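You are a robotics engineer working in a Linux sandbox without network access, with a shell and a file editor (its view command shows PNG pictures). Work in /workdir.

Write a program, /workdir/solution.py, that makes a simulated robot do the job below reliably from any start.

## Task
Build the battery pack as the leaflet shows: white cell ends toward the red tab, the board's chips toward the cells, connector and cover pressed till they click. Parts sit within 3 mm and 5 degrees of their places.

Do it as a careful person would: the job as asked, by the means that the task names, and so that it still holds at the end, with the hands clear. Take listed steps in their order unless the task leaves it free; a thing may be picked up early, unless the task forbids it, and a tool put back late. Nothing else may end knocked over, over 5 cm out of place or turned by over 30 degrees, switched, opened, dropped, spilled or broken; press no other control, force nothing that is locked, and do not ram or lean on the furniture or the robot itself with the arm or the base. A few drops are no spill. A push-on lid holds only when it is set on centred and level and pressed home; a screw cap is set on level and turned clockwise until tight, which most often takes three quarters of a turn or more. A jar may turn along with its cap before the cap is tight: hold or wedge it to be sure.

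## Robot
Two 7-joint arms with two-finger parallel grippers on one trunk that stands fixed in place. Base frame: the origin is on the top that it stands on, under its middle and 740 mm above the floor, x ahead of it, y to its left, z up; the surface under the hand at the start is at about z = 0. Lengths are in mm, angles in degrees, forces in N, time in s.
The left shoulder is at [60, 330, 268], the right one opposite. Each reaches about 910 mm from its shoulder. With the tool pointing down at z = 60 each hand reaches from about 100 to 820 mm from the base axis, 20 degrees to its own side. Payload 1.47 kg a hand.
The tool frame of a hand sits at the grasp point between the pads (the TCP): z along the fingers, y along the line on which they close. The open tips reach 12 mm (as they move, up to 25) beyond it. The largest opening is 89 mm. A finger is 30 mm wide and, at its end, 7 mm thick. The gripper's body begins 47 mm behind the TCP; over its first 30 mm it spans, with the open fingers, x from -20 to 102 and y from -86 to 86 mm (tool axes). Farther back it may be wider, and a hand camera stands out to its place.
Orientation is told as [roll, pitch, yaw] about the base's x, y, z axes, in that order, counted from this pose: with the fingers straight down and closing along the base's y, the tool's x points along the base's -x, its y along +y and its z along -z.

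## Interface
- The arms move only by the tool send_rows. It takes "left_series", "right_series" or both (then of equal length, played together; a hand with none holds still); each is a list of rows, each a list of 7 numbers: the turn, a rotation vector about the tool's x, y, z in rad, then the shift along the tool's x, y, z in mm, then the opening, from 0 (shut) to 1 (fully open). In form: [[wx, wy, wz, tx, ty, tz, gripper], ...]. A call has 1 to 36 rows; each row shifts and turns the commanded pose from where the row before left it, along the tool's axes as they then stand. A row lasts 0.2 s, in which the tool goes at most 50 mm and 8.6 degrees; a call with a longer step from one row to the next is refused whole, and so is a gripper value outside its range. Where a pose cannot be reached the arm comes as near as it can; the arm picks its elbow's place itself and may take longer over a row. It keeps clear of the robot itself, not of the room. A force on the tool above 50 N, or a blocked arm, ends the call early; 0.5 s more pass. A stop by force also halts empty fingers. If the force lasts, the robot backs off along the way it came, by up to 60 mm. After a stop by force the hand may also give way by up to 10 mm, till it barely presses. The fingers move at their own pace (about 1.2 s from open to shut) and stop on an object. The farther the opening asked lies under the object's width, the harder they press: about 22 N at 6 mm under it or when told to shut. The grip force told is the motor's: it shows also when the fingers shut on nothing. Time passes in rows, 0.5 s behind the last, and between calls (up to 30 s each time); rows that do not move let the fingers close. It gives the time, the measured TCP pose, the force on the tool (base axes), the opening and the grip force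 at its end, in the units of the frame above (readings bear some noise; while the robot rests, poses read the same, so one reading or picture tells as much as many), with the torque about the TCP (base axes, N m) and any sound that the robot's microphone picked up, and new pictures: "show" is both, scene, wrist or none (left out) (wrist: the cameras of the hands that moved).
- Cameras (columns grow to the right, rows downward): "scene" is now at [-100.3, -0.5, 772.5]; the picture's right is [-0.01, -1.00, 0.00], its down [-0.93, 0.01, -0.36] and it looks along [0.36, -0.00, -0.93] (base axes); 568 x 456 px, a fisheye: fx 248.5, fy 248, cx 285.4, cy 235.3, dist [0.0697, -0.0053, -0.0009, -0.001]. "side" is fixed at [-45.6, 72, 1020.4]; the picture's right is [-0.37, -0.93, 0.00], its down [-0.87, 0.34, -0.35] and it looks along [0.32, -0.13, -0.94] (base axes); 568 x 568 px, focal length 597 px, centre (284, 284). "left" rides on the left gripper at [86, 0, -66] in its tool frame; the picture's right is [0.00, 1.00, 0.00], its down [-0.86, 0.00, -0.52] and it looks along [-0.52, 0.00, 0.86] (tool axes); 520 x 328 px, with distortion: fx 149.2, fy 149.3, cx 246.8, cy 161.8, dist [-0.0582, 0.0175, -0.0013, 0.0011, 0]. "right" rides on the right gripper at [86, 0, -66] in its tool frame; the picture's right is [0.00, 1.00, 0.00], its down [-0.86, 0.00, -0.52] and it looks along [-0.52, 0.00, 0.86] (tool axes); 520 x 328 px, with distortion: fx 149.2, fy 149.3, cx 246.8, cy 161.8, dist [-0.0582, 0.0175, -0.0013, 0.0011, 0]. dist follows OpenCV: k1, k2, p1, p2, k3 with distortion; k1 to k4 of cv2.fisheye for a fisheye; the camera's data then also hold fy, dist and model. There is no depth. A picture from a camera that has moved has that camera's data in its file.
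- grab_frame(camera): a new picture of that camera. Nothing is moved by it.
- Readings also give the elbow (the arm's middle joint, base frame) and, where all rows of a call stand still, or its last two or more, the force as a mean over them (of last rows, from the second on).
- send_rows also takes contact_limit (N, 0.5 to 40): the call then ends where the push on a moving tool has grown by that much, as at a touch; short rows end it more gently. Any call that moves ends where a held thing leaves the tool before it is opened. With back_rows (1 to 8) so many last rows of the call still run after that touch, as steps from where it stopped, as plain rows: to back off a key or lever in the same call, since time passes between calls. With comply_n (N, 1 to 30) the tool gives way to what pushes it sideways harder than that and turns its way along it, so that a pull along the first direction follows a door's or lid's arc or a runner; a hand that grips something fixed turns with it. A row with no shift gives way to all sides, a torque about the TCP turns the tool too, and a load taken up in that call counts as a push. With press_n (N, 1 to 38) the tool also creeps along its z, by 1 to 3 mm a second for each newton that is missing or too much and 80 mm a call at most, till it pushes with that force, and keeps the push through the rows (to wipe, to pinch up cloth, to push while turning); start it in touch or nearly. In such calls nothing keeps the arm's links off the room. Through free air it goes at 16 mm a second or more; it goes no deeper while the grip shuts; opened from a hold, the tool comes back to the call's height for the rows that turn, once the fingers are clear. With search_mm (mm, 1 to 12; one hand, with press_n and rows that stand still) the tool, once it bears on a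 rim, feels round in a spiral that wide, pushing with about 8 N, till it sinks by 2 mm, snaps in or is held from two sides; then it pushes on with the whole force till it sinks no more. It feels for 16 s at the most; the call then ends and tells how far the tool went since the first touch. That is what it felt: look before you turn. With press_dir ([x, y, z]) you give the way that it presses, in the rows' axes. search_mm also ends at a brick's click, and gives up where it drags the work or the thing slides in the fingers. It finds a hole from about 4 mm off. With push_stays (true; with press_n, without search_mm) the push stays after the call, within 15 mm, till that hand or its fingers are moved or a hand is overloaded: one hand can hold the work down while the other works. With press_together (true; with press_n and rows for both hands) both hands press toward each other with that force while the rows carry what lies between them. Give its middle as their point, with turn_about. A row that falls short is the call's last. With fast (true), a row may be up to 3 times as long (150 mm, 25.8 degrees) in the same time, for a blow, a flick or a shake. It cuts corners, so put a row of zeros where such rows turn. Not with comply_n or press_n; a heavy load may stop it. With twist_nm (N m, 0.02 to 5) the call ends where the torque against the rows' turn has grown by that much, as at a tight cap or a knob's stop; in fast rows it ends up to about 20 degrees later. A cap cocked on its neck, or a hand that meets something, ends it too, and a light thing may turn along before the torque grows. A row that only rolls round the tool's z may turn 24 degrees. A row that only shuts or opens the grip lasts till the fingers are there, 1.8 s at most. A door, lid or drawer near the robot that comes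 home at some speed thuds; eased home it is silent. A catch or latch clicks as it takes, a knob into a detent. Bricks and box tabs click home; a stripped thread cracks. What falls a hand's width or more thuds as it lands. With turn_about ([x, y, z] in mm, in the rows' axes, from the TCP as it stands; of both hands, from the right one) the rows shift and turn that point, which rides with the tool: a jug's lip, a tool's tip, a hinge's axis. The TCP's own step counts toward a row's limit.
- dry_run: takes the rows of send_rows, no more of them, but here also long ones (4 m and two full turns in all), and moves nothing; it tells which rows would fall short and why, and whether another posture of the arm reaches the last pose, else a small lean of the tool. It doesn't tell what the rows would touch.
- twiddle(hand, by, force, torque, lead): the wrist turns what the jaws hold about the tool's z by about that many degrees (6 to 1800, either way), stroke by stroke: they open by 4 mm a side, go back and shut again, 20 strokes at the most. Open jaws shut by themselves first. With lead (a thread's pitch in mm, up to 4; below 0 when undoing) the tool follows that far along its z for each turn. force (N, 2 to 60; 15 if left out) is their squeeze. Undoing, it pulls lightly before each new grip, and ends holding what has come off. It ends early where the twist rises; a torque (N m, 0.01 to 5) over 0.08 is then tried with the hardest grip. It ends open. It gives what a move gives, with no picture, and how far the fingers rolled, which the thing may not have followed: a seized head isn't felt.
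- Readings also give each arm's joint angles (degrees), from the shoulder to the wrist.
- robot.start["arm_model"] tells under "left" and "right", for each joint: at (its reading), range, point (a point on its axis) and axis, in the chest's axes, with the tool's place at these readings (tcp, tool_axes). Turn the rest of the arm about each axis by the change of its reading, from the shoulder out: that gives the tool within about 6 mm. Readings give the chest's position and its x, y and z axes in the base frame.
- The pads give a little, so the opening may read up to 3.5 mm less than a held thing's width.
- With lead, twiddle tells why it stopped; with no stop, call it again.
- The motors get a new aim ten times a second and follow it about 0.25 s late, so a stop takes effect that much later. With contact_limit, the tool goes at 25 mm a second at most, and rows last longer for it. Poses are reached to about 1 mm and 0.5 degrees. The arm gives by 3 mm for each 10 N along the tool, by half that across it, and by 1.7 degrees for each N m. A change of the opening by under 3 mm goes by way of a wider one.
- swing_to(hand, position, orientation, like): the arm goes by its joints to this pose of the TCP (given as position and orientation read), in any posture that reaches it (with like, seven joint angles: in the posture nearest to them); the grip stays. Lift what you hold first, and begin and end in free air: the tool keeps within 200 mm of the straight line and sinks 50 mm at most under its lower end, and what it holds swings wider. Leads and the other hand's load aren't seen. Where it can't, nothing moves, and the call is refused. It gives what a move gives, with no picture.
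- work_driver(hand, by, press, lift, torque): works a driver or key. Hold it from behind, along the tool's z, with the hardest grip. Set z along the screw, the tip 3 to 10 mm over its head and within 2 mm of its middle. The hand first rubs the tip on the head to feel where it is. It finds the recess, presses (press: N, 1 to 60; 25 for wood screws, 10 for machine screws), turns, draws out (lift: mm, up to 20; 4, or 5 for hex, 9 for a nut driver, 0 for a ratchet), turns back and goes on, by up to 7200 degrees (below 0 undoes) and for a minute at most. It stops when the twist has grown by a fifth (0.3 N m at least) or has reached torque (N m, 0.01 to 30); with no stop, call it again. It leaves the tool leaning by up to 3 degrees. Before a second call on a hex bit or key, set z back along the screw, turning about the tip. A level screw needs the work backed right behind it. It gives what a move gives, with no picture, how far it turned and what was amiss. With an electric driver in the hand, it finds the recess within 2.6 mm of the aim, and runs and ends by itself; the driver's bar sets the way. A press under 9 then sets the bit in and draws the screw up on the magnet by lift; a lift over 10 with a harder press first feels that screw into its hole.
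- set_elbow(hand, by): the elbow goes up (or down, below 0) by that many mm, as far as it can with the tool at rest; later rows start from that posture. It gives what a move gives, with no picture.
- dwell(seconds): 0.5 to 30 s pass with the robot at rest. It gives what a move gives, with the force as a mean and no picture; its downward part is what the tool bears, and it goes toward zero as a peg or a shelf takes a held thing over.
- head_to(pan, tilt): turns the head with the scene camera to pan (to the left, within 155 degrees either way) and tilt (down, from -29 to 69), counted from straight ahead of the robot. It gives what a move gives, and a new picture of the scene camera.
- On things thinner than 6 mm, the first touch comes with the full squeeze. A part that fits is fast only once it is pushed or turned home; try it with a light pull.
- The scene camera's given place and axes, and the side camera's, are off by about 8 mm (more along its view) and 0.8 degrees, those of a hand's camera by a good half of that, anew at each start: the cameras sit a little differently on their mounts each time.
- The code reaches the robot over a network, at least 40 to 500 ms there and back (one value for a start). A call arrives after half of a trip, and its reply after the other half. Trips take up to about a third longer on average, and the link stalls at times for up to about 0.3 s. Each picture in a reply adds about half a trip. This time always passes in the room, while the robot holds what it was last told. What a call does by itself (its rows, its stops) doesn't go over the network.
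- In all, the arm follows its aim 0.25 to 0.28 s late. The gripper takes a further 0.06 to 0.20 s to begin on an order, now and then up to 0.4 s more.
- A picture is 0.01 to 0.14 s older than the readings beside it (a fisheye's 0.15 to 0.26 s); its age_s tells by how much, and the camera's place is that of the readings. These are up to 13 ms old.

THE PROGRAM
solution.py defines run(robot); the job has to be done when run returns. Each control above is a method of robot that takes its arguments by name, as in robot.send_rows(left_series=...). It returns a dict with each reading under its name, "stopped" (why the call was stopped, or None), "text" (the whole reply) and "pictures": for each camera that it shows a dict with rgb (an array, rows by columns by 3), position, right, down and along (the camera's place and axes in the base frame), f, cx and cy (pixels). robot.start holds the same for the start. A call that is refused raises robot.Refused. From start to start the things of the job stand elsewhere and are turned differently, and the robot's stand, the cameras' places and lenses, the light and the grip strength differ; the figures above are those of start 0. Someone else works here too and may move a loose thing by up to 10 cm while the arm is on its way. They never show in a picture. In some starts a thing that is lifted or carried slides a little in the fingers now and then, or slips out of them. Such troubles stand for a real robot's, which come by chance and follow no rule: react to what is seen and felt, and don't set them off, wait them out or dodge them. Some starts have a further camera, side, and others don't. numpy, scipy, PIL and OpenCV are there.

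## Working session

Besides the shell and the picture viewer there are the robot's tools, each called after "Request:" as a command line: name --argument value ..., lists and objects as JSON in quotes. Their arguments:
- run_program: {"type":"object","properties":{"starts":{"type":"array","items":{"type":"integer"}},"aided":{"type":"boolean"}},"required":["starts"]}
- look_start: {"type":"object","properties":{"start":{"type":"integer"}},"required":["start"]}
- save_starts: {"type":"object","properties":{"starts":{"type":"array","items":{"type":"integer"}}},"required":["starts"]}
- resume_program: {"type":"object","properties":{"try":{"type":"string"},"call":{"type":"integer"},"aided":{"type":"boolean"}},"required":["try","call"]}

Start 0 reads:
t: 0.0
left_position: [462.1, 26.1, 339.3]
left_orientation: [0.0, -0.1, 0.1]
left_wrist_force: [-0.5, -0.3, 0.7]
left_moment: [-0.01, -0.01, 0.03]
left_width: 88.7
left_grasp_force: 0.0
left_joint angles: [26.5, 5.1, 11.2, 92.7, -1.0, 82.2, -142.1]
left_elbow: [120.8, 285.0, 557.1]
right_position: [443.9, -462.3, 262.7]
right_orientation: [0.0, 0.0, 0.0]
right_wrist_force: [-0.6, 0.7, 0.9]
right_moment: [0.0, 0.0, 0.0]
right_width: 88.8
right_grasp_force: 0.1
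right_joint angles: [-74.4, -21.4, 48.7, 124.7, 16.9, 70.6, 146.5]
right_elbow: [76.5, -248.6, 552.1]
chest position: [-0.1, -0.1, 268.0]
chest axes: [[1.0, 0.0004, 0.0], [-0.0004, 1.0, 0.0], [0.0, 0.0, 1.0]]
head pan, tilt: [-0.4, 68.8]
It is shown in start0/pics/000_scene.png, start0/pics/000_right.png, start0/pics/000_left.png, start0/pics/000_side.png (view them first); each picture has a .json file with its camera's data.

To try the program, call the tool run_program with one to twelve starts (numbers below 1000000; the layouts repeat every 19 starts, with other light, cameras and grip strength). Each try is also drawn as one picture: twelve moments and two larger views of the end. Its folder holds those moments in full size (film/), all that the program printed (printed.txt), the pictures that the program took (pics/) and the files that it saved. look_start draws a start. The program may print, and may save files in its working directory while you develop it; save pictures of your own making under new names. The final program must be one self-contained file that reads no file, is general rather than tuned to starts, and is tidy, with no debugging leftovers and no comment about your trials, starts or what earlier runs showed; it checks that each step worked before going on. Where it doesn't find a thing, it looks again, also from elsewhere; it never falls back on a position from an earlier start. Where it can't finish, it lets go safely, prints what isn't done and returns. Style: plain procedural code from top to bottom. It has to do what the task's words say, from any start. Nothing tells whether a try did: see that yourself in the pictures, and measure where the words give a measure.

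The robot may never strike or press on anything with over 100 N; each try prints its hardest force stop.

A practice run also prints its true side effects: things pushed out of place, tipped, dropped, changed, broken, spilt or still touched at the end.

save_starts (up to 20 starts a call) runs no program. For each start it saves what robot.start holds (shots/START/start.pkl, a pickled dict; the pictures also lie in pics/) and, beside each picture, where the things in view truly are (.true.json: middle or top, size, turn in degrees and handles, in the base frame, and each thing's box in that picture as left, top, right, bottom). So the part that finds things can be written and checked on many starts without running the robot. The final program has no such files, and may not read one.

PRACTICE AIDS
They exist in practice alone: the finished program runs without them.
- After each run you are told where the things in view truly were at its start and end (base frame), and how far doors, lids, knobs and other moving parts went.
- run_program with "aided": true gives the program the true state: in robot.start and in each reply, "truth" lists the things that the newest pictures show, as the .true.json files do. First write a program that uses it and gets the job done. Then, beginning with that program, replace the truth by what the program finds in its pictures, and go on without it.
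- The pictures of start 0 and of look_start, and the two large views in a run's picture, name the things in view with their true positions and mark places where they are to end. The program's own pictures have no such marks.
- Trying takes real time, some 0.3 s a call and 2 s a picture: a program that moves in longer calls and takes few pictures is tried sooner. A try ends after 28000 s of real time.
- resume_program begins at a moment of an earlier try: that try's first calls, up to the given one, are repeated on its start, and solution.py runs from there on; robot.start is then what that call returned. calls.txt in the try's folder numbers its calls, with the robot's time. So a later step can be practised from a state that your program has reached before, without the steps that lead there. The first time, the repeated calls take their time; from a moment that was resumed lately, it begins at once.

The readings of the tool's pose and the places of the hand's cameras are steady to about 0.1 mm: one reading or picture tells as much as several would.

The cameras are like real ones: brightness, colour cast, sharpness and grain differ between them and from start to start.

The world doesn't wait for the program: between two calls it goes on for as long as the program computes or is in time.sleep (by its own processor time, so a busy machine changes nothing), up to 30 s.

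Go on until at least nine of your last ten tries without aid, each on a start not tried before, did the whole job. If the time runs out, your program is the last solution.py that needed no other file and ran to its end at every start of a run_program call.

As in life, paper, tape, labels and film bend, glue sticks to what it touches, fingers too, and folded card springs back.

```bash
cd /workdir; ls -laR . | head -50; for f in start0/pics/*.json; do echo $f; cat $f; echo; done; nproc; free -g; python3 -c "import cv2, scipy, numpy; print(cv2.__version__, scipy.__version__, numpy.__version__)"
```

```text
.:
total 16
drwxr-xr-x  4 agent agent 4096 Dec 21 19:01 .
drwxr-xr-x 22 root  root  4096 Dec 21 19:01 ..
drwxr-xr-x  2 agent agent 4096 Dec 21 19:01 pics
drwxr-xr-x  3 agent agent 4096 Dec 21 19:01 start0

./pics:
total 8
drwxr-xr-x 2 agent agent 4096 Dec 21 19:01 .
drwxr-xr-x 4 agent agent 4096 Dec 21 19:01 ..

./start0:
total 12
drwxr-xr-x 3 agent agent 4096 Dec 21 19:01 .
drwxr-xr-x 4 agent agent 4096 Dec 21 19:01 ..
drwxr-xr-x 2 agent agent 4096 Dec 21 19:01 pics

./start0/pics:
total 1216
drwxr-xr-x 2 agent agent   4096 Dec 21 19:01 .
drwxr-xr-x 3 agent agent   4096 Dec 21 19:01 ..
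-rw-r--r-- 1 agent agent    270 Jan  1  1970 000_left.json
-rw-r--r-- 1 agent agent 234625 Jan  1  1970 000_left.png
-rw-r--r-- 1 agent agent    270 Jan  1  1970 000_right.json
-rw-r--r-- 1 agent agent 227343 Jan  1  1970 000_right.png
-rw-r--r-- 1 agent agent    268 Jan  1  1970 000_scene.json
-rw-r--r-- 1 agent agent 328068 Jan  1  1970 000_scene.png
-rw-r--r-- 1 agent agent    196 Jan  1  1970 000_side.json
-rw-r--r-- 1 agent agent 420478 Jan  1  1970 000_side.png
start0/pics/000_left.json
{"position": [374.5, 26.1, 404.9], "right": [-0.0002, 1.0, 0.0003], "down": [0.8551, 0.0001, 0.5183], "along": [0.5183, 0.0004, -0.8551], "f": 149.2, "cx": 246.8, "cy": 161.8, "fy": 149.3, "dist": [-0.0582, 0.0175, -0.0013, 0.0011, 0], "model": "radial", "age_s": 0.036}
start0/pics/000_right.json
{"position": [356.5, -462.7, 329.5], "right": [-0.0001, 1.0, 0.0003], "down": [0.856, -0.0001, 0.5171], "along": [0.5171, 0.0003, -0.856], "f": 149.2, "cx": 246.8, "cy": 161.8, "fy": 149.3, "dist": [-0.0582, 0.0175, -0.0013, 0.0011, 0], "model": "radial", "age_s": 0.02}
start0/pics/000_scene.json
{"position": [-100.3, -0.5, 772.5], "right": [-0.0063, -1.0, 0.0], "down": [-0.932, 0.0058, -0.3624], "along": [0.3624, -0.0023, -0.932], "f": 248.5, "cx": 285.4, "cy": 235.3, "fy": 248.0, "dist": [0.0697, -0.0053, -0.0009, -0.001], "model": "fisheye", "age_s": 0.211}
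start0/pics/000_side.json
{"position": [-45.6, 72.0, 1020.4], "right": [-0.3662, -0.9306, 0.0], "down": [-0.8726, 0.3434, -0.3474], "along": [0.3232, -0.1272, -0.9377], "f": 597.4, "cx": 284.0, "cy": 284.0, "age_s": 0.097}
2
               total        used        free      shared  buff/cache   available
Mem:               3           0           3           0           0           3
Swap:              0           0           0
4.12.0 1.16.1 2.3.5
```

View /workdir/start0/pics/000_scene.png

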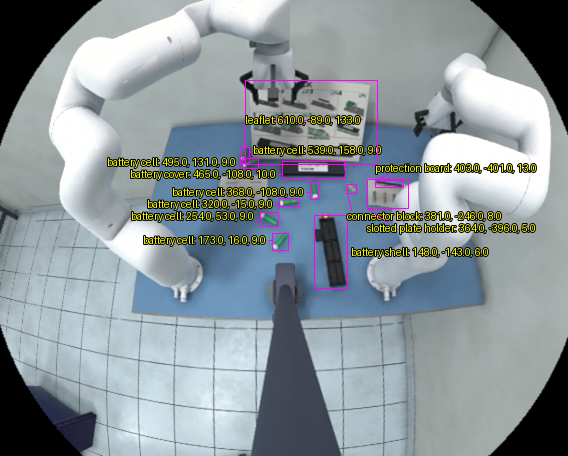

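View /workdir/start0/pics/000_right.png

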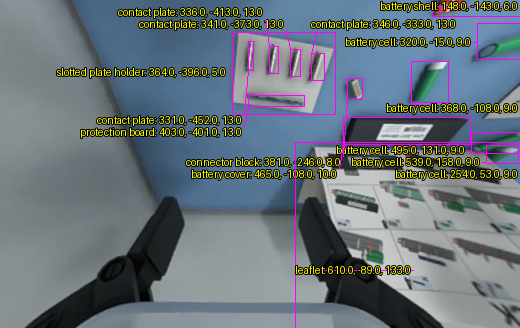

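View /workdir/start0/pics/000_left.png

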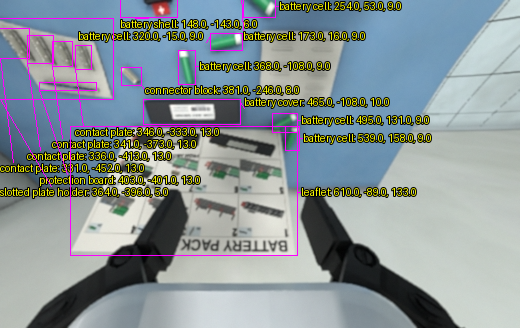

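View /workdir/start0/pics/000_side.png

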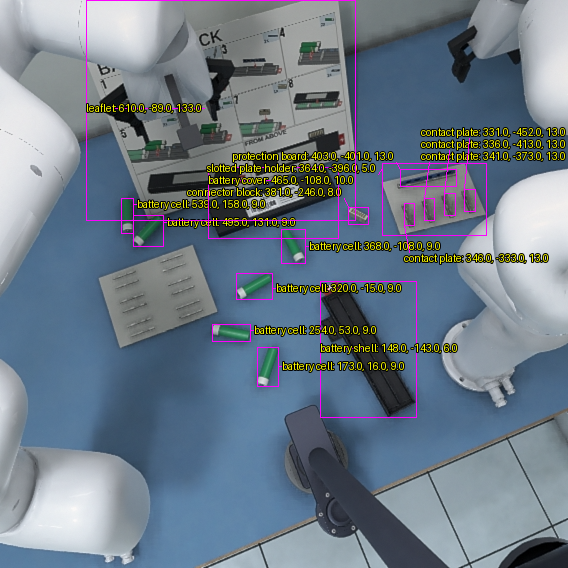

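Request:
save_starts --starts '[0,1,2,3,4,5,6,7,8,9,10,11,12,13,14,15,16,17,18]'

```text
shots/0: start.pkl, pics/000_scene.true.json, pics/000_right.true.json, pics/000_left.true.json, pics/000_side.true.json
shots/1: start.pkl, pics/000_scene.true.json, pics/000_right.true.json, pics/000_left.true.json, pics/000_side.true.json
shots/2: start.pkl, pics/000_scene.true.json, pics/000_right.true.json, pics/000_left.true.json, pics/000_side.true.json
shots/3: start.pkl, pics/000_scene.true.json, pics/000_right.true.json, pics/000_left.true.json, pics/000_side.true.json
shots/4: start.pkl, pics/000_scene.true.json, pics/000_right.true.json, pics/000_left.true.json, pics/000_side.true.json
shots/5: start.pkl, pics/000_scene.true.json, pics/000_right.true.json, pics/000_left.true.json, pics/000_side.true.json
shots/6: start.pkl, pics/000_scene.true.json, pics/000_right.true.json, pics/000_left.true.json, pics/000_side.true.json
shots/7: start.pkl, pics/000_scene.true.json, pics/000_right.true.json, pics/000_left.true.json, pics/000_side.true.json
shots/8: start.pkl, pics/000_scene.true.json, pics/000_right.true.json, pics/000_left.true.json, pics/000_side.true.json
shots/9: start.pkl, pics/000_scene.true.json, pics/000_right.true.json, pics/000_left.true.json, pics/000_side.true.json
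shots/10: start.pkl, pics/000_scene.true.json, pics/000_right.true.json, pics/000_left.true.json, pics/000_side.true.json
shots/11: start.pkl, pics/000_scene.true.json, pics/000_right.true.json, pics/000_left.true.json, pics/000_side.true.json
shots/12: start.pkl, pics/000_scene.true.json, pics/000_right.true.json, pics/000_left.true.json, pics/000_side.true.json
shots/13: start.pkl, pics/000_scene.true.json, pics/000_right.true.json, pics/000_left.true.json, pics/000_side.true.json
shots/14: start.pkl, pics/000_scene.true.json, pics/000_right.true.json, pics/000_left.true.json, pics/000_side.true.json
shots/15: start.pkl, pics/000_scene.true.json, pics/000_right.true.json, pics/000_left.true.json, pics/000_side.true.json
shots/16: start.pkl, pics/000_scene.true.json, pics/000_right.true.json, pics/000_left.true.json, pics/000_side.true.json
shots/17: start.pkl, pics/000_scene.true.json, pics/000_right.true.json, pics/000_left.true.json, pics/000_side.true.json
shots/18: start.pkl, pics/000_scene.true.json, pics/000_right.true.json, pics/000_left.true.json, pics/000_side.true.json
```

```bash
cd /workdir; ls shots/0/pics; cat shots/0/pics/000_side.true.json; echo; python3 -c "
import pickle
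d=pickle.load(open('shots/0/start.pkl','rb'))
for k,v in d.items():
    if k=='pictures':
        for c,p in v.items(): print(c,{a:(b if a!='rgb' else b.shape) for a,b in p.items()})
    else: print(k,v)
"
```

```text
000_left.json
000_left.png
000_left.true.json
000_right.json
000_right.png
000_right.true.json
000_scene.json
000_scene.png
000_scene.true.json
000_side.json
000_side.png
000_side.true.json
{"time_s": 0.0, "things": [{"name": "battery shell", "centre": [148.0, -143.0, 6.0], "size": [252.0, 74.0, 12.0], "yaw": 6.0, "tilt": 0, "foot_top_z": [0.0, 12.0], "box": [320, 281, 416, 417]}, {"name": "battery cell", "centre": [495.0, 131.0, 9.0], "size": [65.0, 18.0, 18.0], "yaw": 122.0, "tilt": 99, "foot_top_z": [-1.0, 19.0], "box": [133, 215, 163, 246]}, {"name": "battery cell", "centre": [368.0, -108.0, 9.0], "size": [65.0, 18.0, 18.0], "yaw": -176.0, "tilt": 0, "foot_top_z": [0.0, 18.0], "box": [281, 229, 305, 263]}, {"name": "battery cell", "centre": [173.0, 16.0, 9.0], "size": [65.0, 18.0, 18.0], "yaw": 141.0, "tilt": 0, "foot_top_z": [0.0, 18.0], "box": [257, 347, 278, 386]}, {"name": "battery cell", "centre": [254.0, 53.0, 9.0], "size": [65.0, 18.0, 18.0], "yaw": 57.0, "tilt": 0, "foot_top_z": [0.0, 18.0], "box": [212, 324, 250, 341]}, {"name": "battery cell", "centre": [320.0, -15.0, 9.0], "size": [65.0, 18.0, 18.0], "yaw": 100.0, "tilt": 0, "foot_top_z": [0.0, 18.0], "box": [236, 273, 272, 299]}, {"name": "battery cell", "centre": [539.0, 158.0, 9.0], "size": [65.0, 18.0, 18.0], "yaw": 167.0, "tilt": 0, "foot_top_z": [0.0, 18.0], "box": [121, 198, 133, 233]}, {"name": "contact plate", "centre": [346.0, -333.0, 13.0], "size": [3.0, 40.0, 18.0], "yaw": -97.0, "tilt": 0, "foot_top_z": [4.0, 22.0], "box": [404, 203, 414, 225]}, {"name": "contact plate", "centre":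 [341.0, -373.0, 13.0], "size": [3.0, 40.0, 18.0], "yaw": -97.0, "tilt": 0, "foot_top_z": [4.0, 22.0], "box": [424, 198, 434, 220]}, {"name": "contact plate", "centre": [336.0, -413.0, 13.0], "size": [3.0, 40.0, 18.0], "yaw": -97.0, "tilt": 0, "foot_top_z": [4.0, 22.0], "box": [444, 193, 455, 215]}, {"name": "contact plate", "centre": [331.0, -452.0, 13.0], "size": [3.0, 40.0, 18.0], "yaw": -97.0, "tilt": 0, "foot_top_z": [4.0, 22.0], "box": [464, 189, 475, 211]}, {"name": "protection board", "centre": [403.0, -401.0, 13.0], "size": [110.0, 2.0, 18.0], "yaw": -97.0, "tilt": 0, "foot_top_z": [4.0, 22.0], "box": [400, 169, 456, 186]}, {"name": "connector block", "centre": [381.0, -246.0, 8.0], "size": [36.0, 10.0, 16.0], "yaw": 38.0, "tilt": 0, "foot_top_z": [0.0, 16.0], "box": [348, 207, 368, 224]}, {"name": "battery cover", "centre": [465.0, -108.0, 10.0], "size": [240.0, 56.0, 19.0], "yaw": -90.0, "tilt": 0, "foot_top_z": [0.0, 19.0], "box": [208, 167, 338, 238]}, {"name": "slotted plate holder", "centre": [364.0, -396.0, 5.0], "size": [170.0, 115.0, 10.0], "yaw": -97.0, "tilt": 0, "foot_top_z": [0.0, 10.0], "box": [382, 163, 486, 235]}, {"name": "leaflet", "centre": [610.0, -89.0, 133.0], "size": [420.0, 193.0, 265.0], "yaw": -91.0, "tilt": 0, "foot_top_z": [0.0, 265.0], "box": [86, 0, 355, 220]}]}
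stopped None
text t: 0.0
left_position: [462.1, 26.1, 339.3]
left_orientation: [0.0, -0.1, 0.1]
left_wrist_force: [-0.5, -0.3, 0.7]
left_moment: [-0.01, -0.01, 0.03]
left_width: 88.7
left_grasp_force: 0.0
left_joint angles: [26.5, 5.1, 11.2, 92.7, -1.0, 82.2, -142.1]
left_elbow: [120.8, 285.0, 557.1]
right_position: [443.9, -462.3, 262.7]
right_orientation: [0.0, 0.0, 0.0]
right_wrist_force: [-0.6, 0.7, 0.9]
right_moment: [0.0, 0.0, 0.0]
right_width: 88.8
right_grasp_force: 0.1
right_joint angles: [-74.4, -21.4, 48.7, 124.7, 16.9, 70.6, 146.5]
right_elbow: [76.5, -248.6, 552.1]
chest position: [-0.1, -0.1, 268.0]
chest axes: [[1.0, 0.0004, 0.0], [-0.0004, 1.0, 0.0], [0.0, 0.0, 1.0]]
head pan, tilt: [-0.4, 68.8]
t 0.0
left_position [462.1, 26.1, 339.3]
left_orientation [0.0, -0.1, 0.1]
left_wrist_force [-0.5, -0.3, 0.7]
left_moment [-0.01, -0.01, 0.03]
left_width 88.7
left_grasp_force 0.0
left_joint angles [26.5, 5.1, 11.2, 92.7, -1.0, 82.2, -142.1]
left_elbow [120.8, 285.0, 557.1]
right_position [443.9, -462.3, 262.7]
right_orientation [0.0, 0.0, 0.0]
right_wrist_force [-0.6, 0.7, 0.9]
right_moment [0.0, 0.0, 0.0]
right_width 88.8
right_grasp_force 0.1
right_joint angles [-74.4, -21.4, 48.7, 124.7, 16.9, 70.6, 146.5]
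right_elbow [76.5, -248.6, 552.1]
chest position [-0.1, -0.1, 268.0]
chest axes [[1.0, 0.0004, 0.0], [-0.0004, 1.0, 0.0], [0.0, 0.0, 1.0]]
head pan, tilt [-0.4, 68.8]
scene {'position': array([-1.003e+02, -5.000e-01,  7.725e+02]), 'right': array([-0.0063, -1.    ,  0.    ]), 'down': array([-0.932 ,  0.0058, -0.3624]), 'along': array([ 0.3624, -0.0023, -0.932 ]), 'f': 248.5, 'cx': 285.4, 'cy': 235.3, 'fy': 248.0, 'dist': array([ 0.0697, -0.0053, -0.0009, -0.001 ]), 'model': 'fisheye', 'age_s': 0.211, 'rgb': (456, 568, 3)}
right {'position': array([ 356.5, -462.7,  329.5]), 'right': array([-1.e-04,  1.e+00,  3.e-04]), 'down': array([ 8.560e-01, -1.000e-04,  5.171e-01]), 'along': array([ 5.171e-01,  3.000e-04, -8.560e-01]), 'f': 149.2, 'cx': 246.8, 'cy': 161.8, 'fy': 149.3, 'dist': array([-0.0582,  0.0175, -0.0013,  0.0011,  0.    ]), 'model': 'radial', 'age_s': 0.02, 'rgb': (328, 520, 3)}
left {'position': array([374.5,  26.1, 404.9]), 'right': array([-2.e-04,  1.e+00,  3.e-04]), 'down': array([8.551e-01, 1.000e-04, 5.183e-01]), 'along': array([ 5.183e-01,  4.000e-04, -8.551e-01]), 'f': 149.2, 'cx': 246.8, 'cy': 161.8, 'fy': 149.3, 'dist': array([-0.0582,  0.0175, -0.0013,  0.0011,  0.    ]), 'model': 'radial', 'age_s': 0.036, 'rgb': (328, 520, 3)}
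side {'position': array([ -45.6,   72. , 1020.4]), 'right': array([-0.3662, -0.9306,  0.    ]), 'down': array([-0.8726,  0.3434, -0.3474]), 'along': array([ 0.3232, -0.1272, -0.9377]), 'f': 597.4, 'cx': 284.0, 'cy': 284.0, 'age_s': 0.097, 'rgb': (568, 568, 3)}
arm_model {'left': {'at': [26.54, 5.13, 11.22, 92.67, -1.03, 82.23, -142.11], 'range': [[-175.0, 175.0], [-116.0, 118.0], [-175.0, 175.0], [-3.0, 181.0], [-175.0, 175.0], [-95.0, 178.0], [-175.0, 175.0]], 'point': [[60.0, 330.0, 0.0], [60.0, 330.0, 0.0], [83.4, 318.3, 291.9], [124.8, 286.2, 287.3], [401.8, 72.7, 318.2], [401.8, 72.7, 318.2], [461.9, 26.0, 221.3]], 'axis': [[0.0, 0.0, -1.0], [0.4468, 0.8946, 0.0], [-0.08, 0.0399, -0.996], [0.6116, 0.791, -0.0174], [-0.7825, 0.608, 0.134], [0.6136, 0.7896, 0.0004], [-0.0013, 0.0004, 1.0]], 'slides': [False, False, False, False, False, False, False], 'tcp': [462.1, 26.0, 71.5], 'tool_axes': [[-1.0, -0.0007, -0.0013], [-0.0007, 1.0, -0.0004], [0.0013, -0.0004, -1.0]]}, 'right': {'at': [-74.41, -21.41, 48.73, 124.75, 16.91, 70.56, 146.49], 'range': [[-175.0, 175.0], [-116.0, 118.0], [-175.0, 175.0], [-3.0, 181.0], [-175.0, 175.0], [-95.0, 178.0], [-175.0, 175.0]], 'point': [[60.0, -330.0, 0.0], [60.0, -330.0, 0.0], [31.3, -227.0, 272.8], [77.9, -247.4, 285.5], [380.3, -420.5, 241.4], [380.3, -420.5, 241.4], [443.7, -462.4, 144.4]], 'axis': [[0.0, 0.0, 1.0], [0.9632, 0.2688, 0.0], [-0.0981, 0.3516, 0.931], [0.4472, 0.8513, -0.2743], [0.7864, -0.5204, -0.3328], [0.5519, 0.8339, 0.0], [-0.0001, 0.0, -1.0]], 'slides': [False, False, False, False, False, False, False], 'tcp': [443.7, -462.4, -5.4], 'tool_axes': [[-1.0, -0.0003, 0.0001], [-0.0003, 1.0, 0.0], [-0.0001, 0.0, -1.0]]}}
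```

```bash
cd /workdir; mkdir -p tmp; python3 -c "
import cv2,numpy as np
ims=[cv2.imread(f'shots/{i}/pics/000_side.png') for i in range(19)]
for k in range(0,19,6):
    s=ims[k:k+6]
    while len(s)<6: s.append(np.zeros_like(ims[0]))
    cv2.imwrite(f'tmp/side{k}.png',np.vstack([np.hstack(s[:3]),np.hstack(s[3:])]))
"
python3 - <<'E'
import json,glob,pickle
for i in range(19):
    T={}
    for c in ['side','scene','left','right']:
        for t in json.load(open(f'/workdir/shots/{i}/pics/000_{c}.true.json'))['things']:
            T[(t['name'],tuple(t['centre']))]=t
    d=pickle.load(open(f'/workdir/shots/{i}/start.pkl','rb'))
    print(i, d['left_position'],d['right_position'], d['chest position'], d['head pan, tilt'])
    s=''
    for t in T.values():
        if t['name']=='contact plate': continue
        s+=f"{t['name'].split()[-1]}({t['centre'][0]:.0f},{t['centre'][1]:.0f},{t['centre'][2]:.0f}|{t['yaw']:.0f}) "
    print('   ',s, sum(t['name']=='contact plate' for t in T.values()))
E
```

```text
0 [462.1, 26.1, 339.3] [443.9, -462.3, 262.7] [-0.1, -0.1, 268.0] [-0.4, 68.8]
    shell(148,-143,6|6) cell(495,131,9|122) cell(368,-108,9|-176) cell(173,16,9|141) cell(254,53,9|57) cell(320,-15,9|100) cell(539,158,9|167) board(403,-401,13|-97) block(381,-246,8|38) cover(465,-108,10|-90) holder(364,-396,5|-97) leaflet(610,-89,133|-91)  4
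1 [462.6, -15.5, 288.4] [384.2, -419.7, 320.9] [-0.0, -0.2, 267.9] [-16.5, 66.4]
    shell(304,-126,6|-99) cell(112,15,9|-136) cell(196,256,9|138) cell(402,320,9|152) cell(161,142,9|-149) cell(436,32,9|170) cell(468,118,9|101) board(419,-372,13|-95) block(232,-399,8|-148) cover(431,-138,10|-93) leaflet(579,-108,133|-90) holder(380,-369,5|-95)  4
2 [503.3, 112.6, 247.2] [401.0, -231.2, 297.5] [0.1, 0.1, 268.1] [-22.4, 68.8]
    shell(372,-119,6|-96) cell(221,-78,9|46) cell(250,43,9|-56) cell(190,220,9|45) cell(488,162,9|4) cell(480,291,9|172) cell(293,341,9|-32) board(394,-429,13|-124) block(276,-198,8|-123) cover(472,-97,10|-92) holder(370,152,4|-90) leaflet(622,-126,133|-88)  4
3 [390.8, 247.7, 323.9] [377.1, -105.1, 335.5] [0.1, -0.0, 267.9] [-7.6, 55.8]
    shell(373,4,6|-94) cell(376,186,9|174) cell(238,154,9|-108) cell(634,347,9|134) cell(400,433,9|55) cell(295,37,9|83) cell(528,318,9|-172) board(330,-272,13|-108) block(539,-230,8|-50) cover(470,42,10|-92) holder(370,302,4|-90) leaflet(618,30,133|-91)  4
4 [342.1, 190.4, 337.3] [446.4, -122.1, 271.6] [-0.1, 0.1, 268.1] [-15.4, 45.1]
    shell(352,16,6|-95) cell(154,198,9|-122) cell(229,140,9|91) cell(503,311,9|-170) cell(486,163,9|-138) cell(254,22,9|8) cell(418,207,13|-90) board(314,-313,13|-97) block(189,-94,8|109) cover(472,-11,10|-93) leaflet(629,-8,133|-90) holder(370,252,4|-90)  4
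5 [413.5, 207.4, 310.8] [352.5, -170.2, 338.2] [-0.1, 0.0, 268.1] [18.0, 68.8]
    shell(265,-27,6|-93) cell(166,116,9|-50) cell(384,279,9|-34) cell(309,347,12|51) cell(164,0,9|61) cell(76,182,9|75) cell(15,159,9|81) board(315,-297,13|-88) block(18,-118,8|-145) cover(356,-19,10|-89) leaflet(516,-32,133|-88) holder(270,252,4|-90)  4
6 [454.3, 87.9, 279.1] [487.8, -304.0, 248.6] [0.1, -0.0, 268.2] [26.1, 64.4]
    shell(351,-24,6|-87) cell(368,413,9|-58) cell(254,-71,9|-81) cell(218,123,9|96) cell(431,225,12|135) cell(285,333,12|-29) cell(135,197,9|-134) board(398,-280,13|-87) block(164,-173,8|142) cover(440,-52,10|-89) leaflet(617,15,133|-88) holder(358,-282,5|-87)  4
7 [356.5, 162.2, 341.4] [437.5, -150.5, 236.9] [-0.1, -0.1, 267.9] [-10.4, 57.5]
    shell(201,-67,6|-90) cell(98,-7,9|11) cell(63,-165,9|-35) cell(315,364,9|153) cell(202,81,9|-157) cell(377,201,9|-28) cell(7,99,9|-129) board(291,-333,13|-76) block(120,78,8|156) cover(298,-99,10|-94) leaflet(468,-111,133|-92) holder(252,-343,5|-76)  4
8 [384.4, 75.8, 324.7] [464.6, -331.4, 282.0] [0.0, 0.0, 267.8] [6.2, 55.7]
    shell(318,-9,6|-86) cell(202,217,9|79) cell(398,392,9|-96) cell(440,209,9|-106) cell(111,72,9|-38) cell(503,349,9|-35) cell(201,-75,9|-5) board(374,-314,13|-109) block(208,-242,8|-60) cover(418,9,10|-86) holder(336,-301,5|-109) leaflet(570,-61,133|-91)  4
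9 [394.7, 241.7, 304.4] [371.5, -124.0, 300.0] [-0.0, 0.2, 268.0] [20.6, 57.9]
    shell(336,34,6|-90) cell(378,210,13|-112) cell(227,151,9|-74) cell(310,470,9|-59) cell(176,251,9|-147) cell(258,378,9|101) cell(526,277,9|-71) board(368,-207,13|-73) block(479,-363,8|159) cover(457,29,10|-86) holder(370,302,4|-90) holder(330,-219,5|-73)  4
10 [379.3, 97.3, 301.4] [427.9, -340.2, 309.4] [-0.1, -0.0, 268.0] [21.5, 68.8]
    shell(218,-85,6|74) cell(459,326,9|-37) cell(498,237,9|-19) cell(108,206,9|-71) cell(184,119,9|57) cell(324,212,14|102) cell(246,321,9|-6) board(403,-332,13|-73) block(217,-282,8|54) cover(378,-85,10|95) holder(365,-343,5|-73) holder(320,202,4|-90)  4
11 [493.0, 94.1, 302.2] [382.4, -261.3, 344.9] [0.1, 0.1, 268.0] [3.3, 45.3]
    shell(173,133,6|-69) cell(552,281,9|62) cell(383,-184,9|-98) cell(360,153,13|-69) cell(246,-153,9|-117) cell(366,300,9|33) cell(294,-11,9|-90) board(432,-392,13|-90) block(139,-169,8|165) cover(472,-110,10|-92) holder(370,152,4|-90) leaflet(624,-123,133|-89)  4
12 [409.7, 214.9, 269.0] [433.1, -163.1, 299.1] [0.1, 0.1, 268.2] [-1.4, 68.8]
    shell(158,75,6|75) cell(215,324,9|-132) cell(306,129,9|-126) cell(295,-15,9|5) cell(329,359,13|85) cell(430,434,9|-65) cell(181,417,9|-103) board(304,-253,13|-97) block(232,-116,8|132) cover(415,42,10|-90) leaflet(566,96,133|-87) holder(356,298,4|-91)  4
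13 [471.3, 434.3, 235.6] [386.1, -65.9, 314.3] [-0.2, -0.1, 268.0] [6.6, 57.6]
    shell(208,96,6|-136) cell(353,356,13|121) cell(519,379,9|-35) cell(437,326,9|28) cell(269,221,9|-145) cell(165,389,9|-11) cell(48,229,9|62) board(376,-175,13|-101) block(226,-169,8|131) cover(384,92,10|-95) holder(320,352,4|-90) leaflet(569,67,133|-88)  4
14 [349.8, 175.9, 331.2] [450.4, -105.9, 268.2] [-0.1, -0.1, 267.9] [-17.6, 68.8]
    shell(351,-16,6|-90) cell(463,418,9|-74) cell(390,387,9|-140) cell(137,146,9|-159) cell(232,116,9|17) cell(491,184,9|59) cell(345,286,13|95) board(310,-282,13|-122) block(273,69,8|-6) cover(445,2,10|-96) leaflet(604,7,133|-92) holder(374,241,4|-85)  4
15 [461.0, 39.8, 243.9] [368.0, -280.5, 322.4] [0.0, -0.1, 267.9] [30.4, 60.8]
    shell(302,-42,6|-84) cell(179,148,9|79) cell(481,-18,9|61) cell(398,4,9|-125) cell(158,373,9|50) cell(470,274,9|111) cell(94,222,9|-127) board(374,-321,13|-111) block(166,-205,8|73) cover(201,-23,10|93) leaflet(629,-8,133|-90) holder(336,-306,5|-111)  4
16 [412.8, 209.1, 285.4] [367.2, -136.2, 334.5] [0.0, 0.2, 267.9] [0.1, 61.2]
    shell(364,10,6|-96) cell(205,106,9|-11) cell(289,436,9|116) cell(212,231,9|-94) cell(169,-16,9|76) cell(485,235,9|-92) cell(440,382,9|46) board(427,-250,13|-94) block(236,-347,8|-117) cover(472,-3,10|-91) holder(370,252,4|-90) holder(387,-247,5|-94)  4
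17 [385.1, 256.4, 292.4] [518.8, -60.6, 261.6] [-0.0, -0.1, 268.0] [-0.4, 51.5]
    shell(323,15,6|-91) cell(72,131,9|-35) cell(110,419,9|177) cell(537,372,9|-1) cell(116,68,9|11) cell(222,74,9|-86) cell(455,349,9|58) board(263,-248,13|-119) block(149,-50,8|-156) cover(410,36,10|-89) leaflet(565,51,133|-90) holder(320,302,4|-90)  4
18 [462.8, -6.1, 320.5] [338.9, -488.6, 343.7] [0.0, -0.0, 267.9] [-32.5, 59.3]
    shell(301,-157,6|-86) cell(79,101,9|-128) cell(308,312,9|156) cell(436,148,9|101) cell(212,166,9|-108) cell(78,-60,9|-55) cell(183,-175,9|-54) board(379,-392,13|-83) block(213,-310,8|59) cover(408,-85,10|-91) leaflet(558,-149,133|-89) holder(339,-397,5|-83)  4
```

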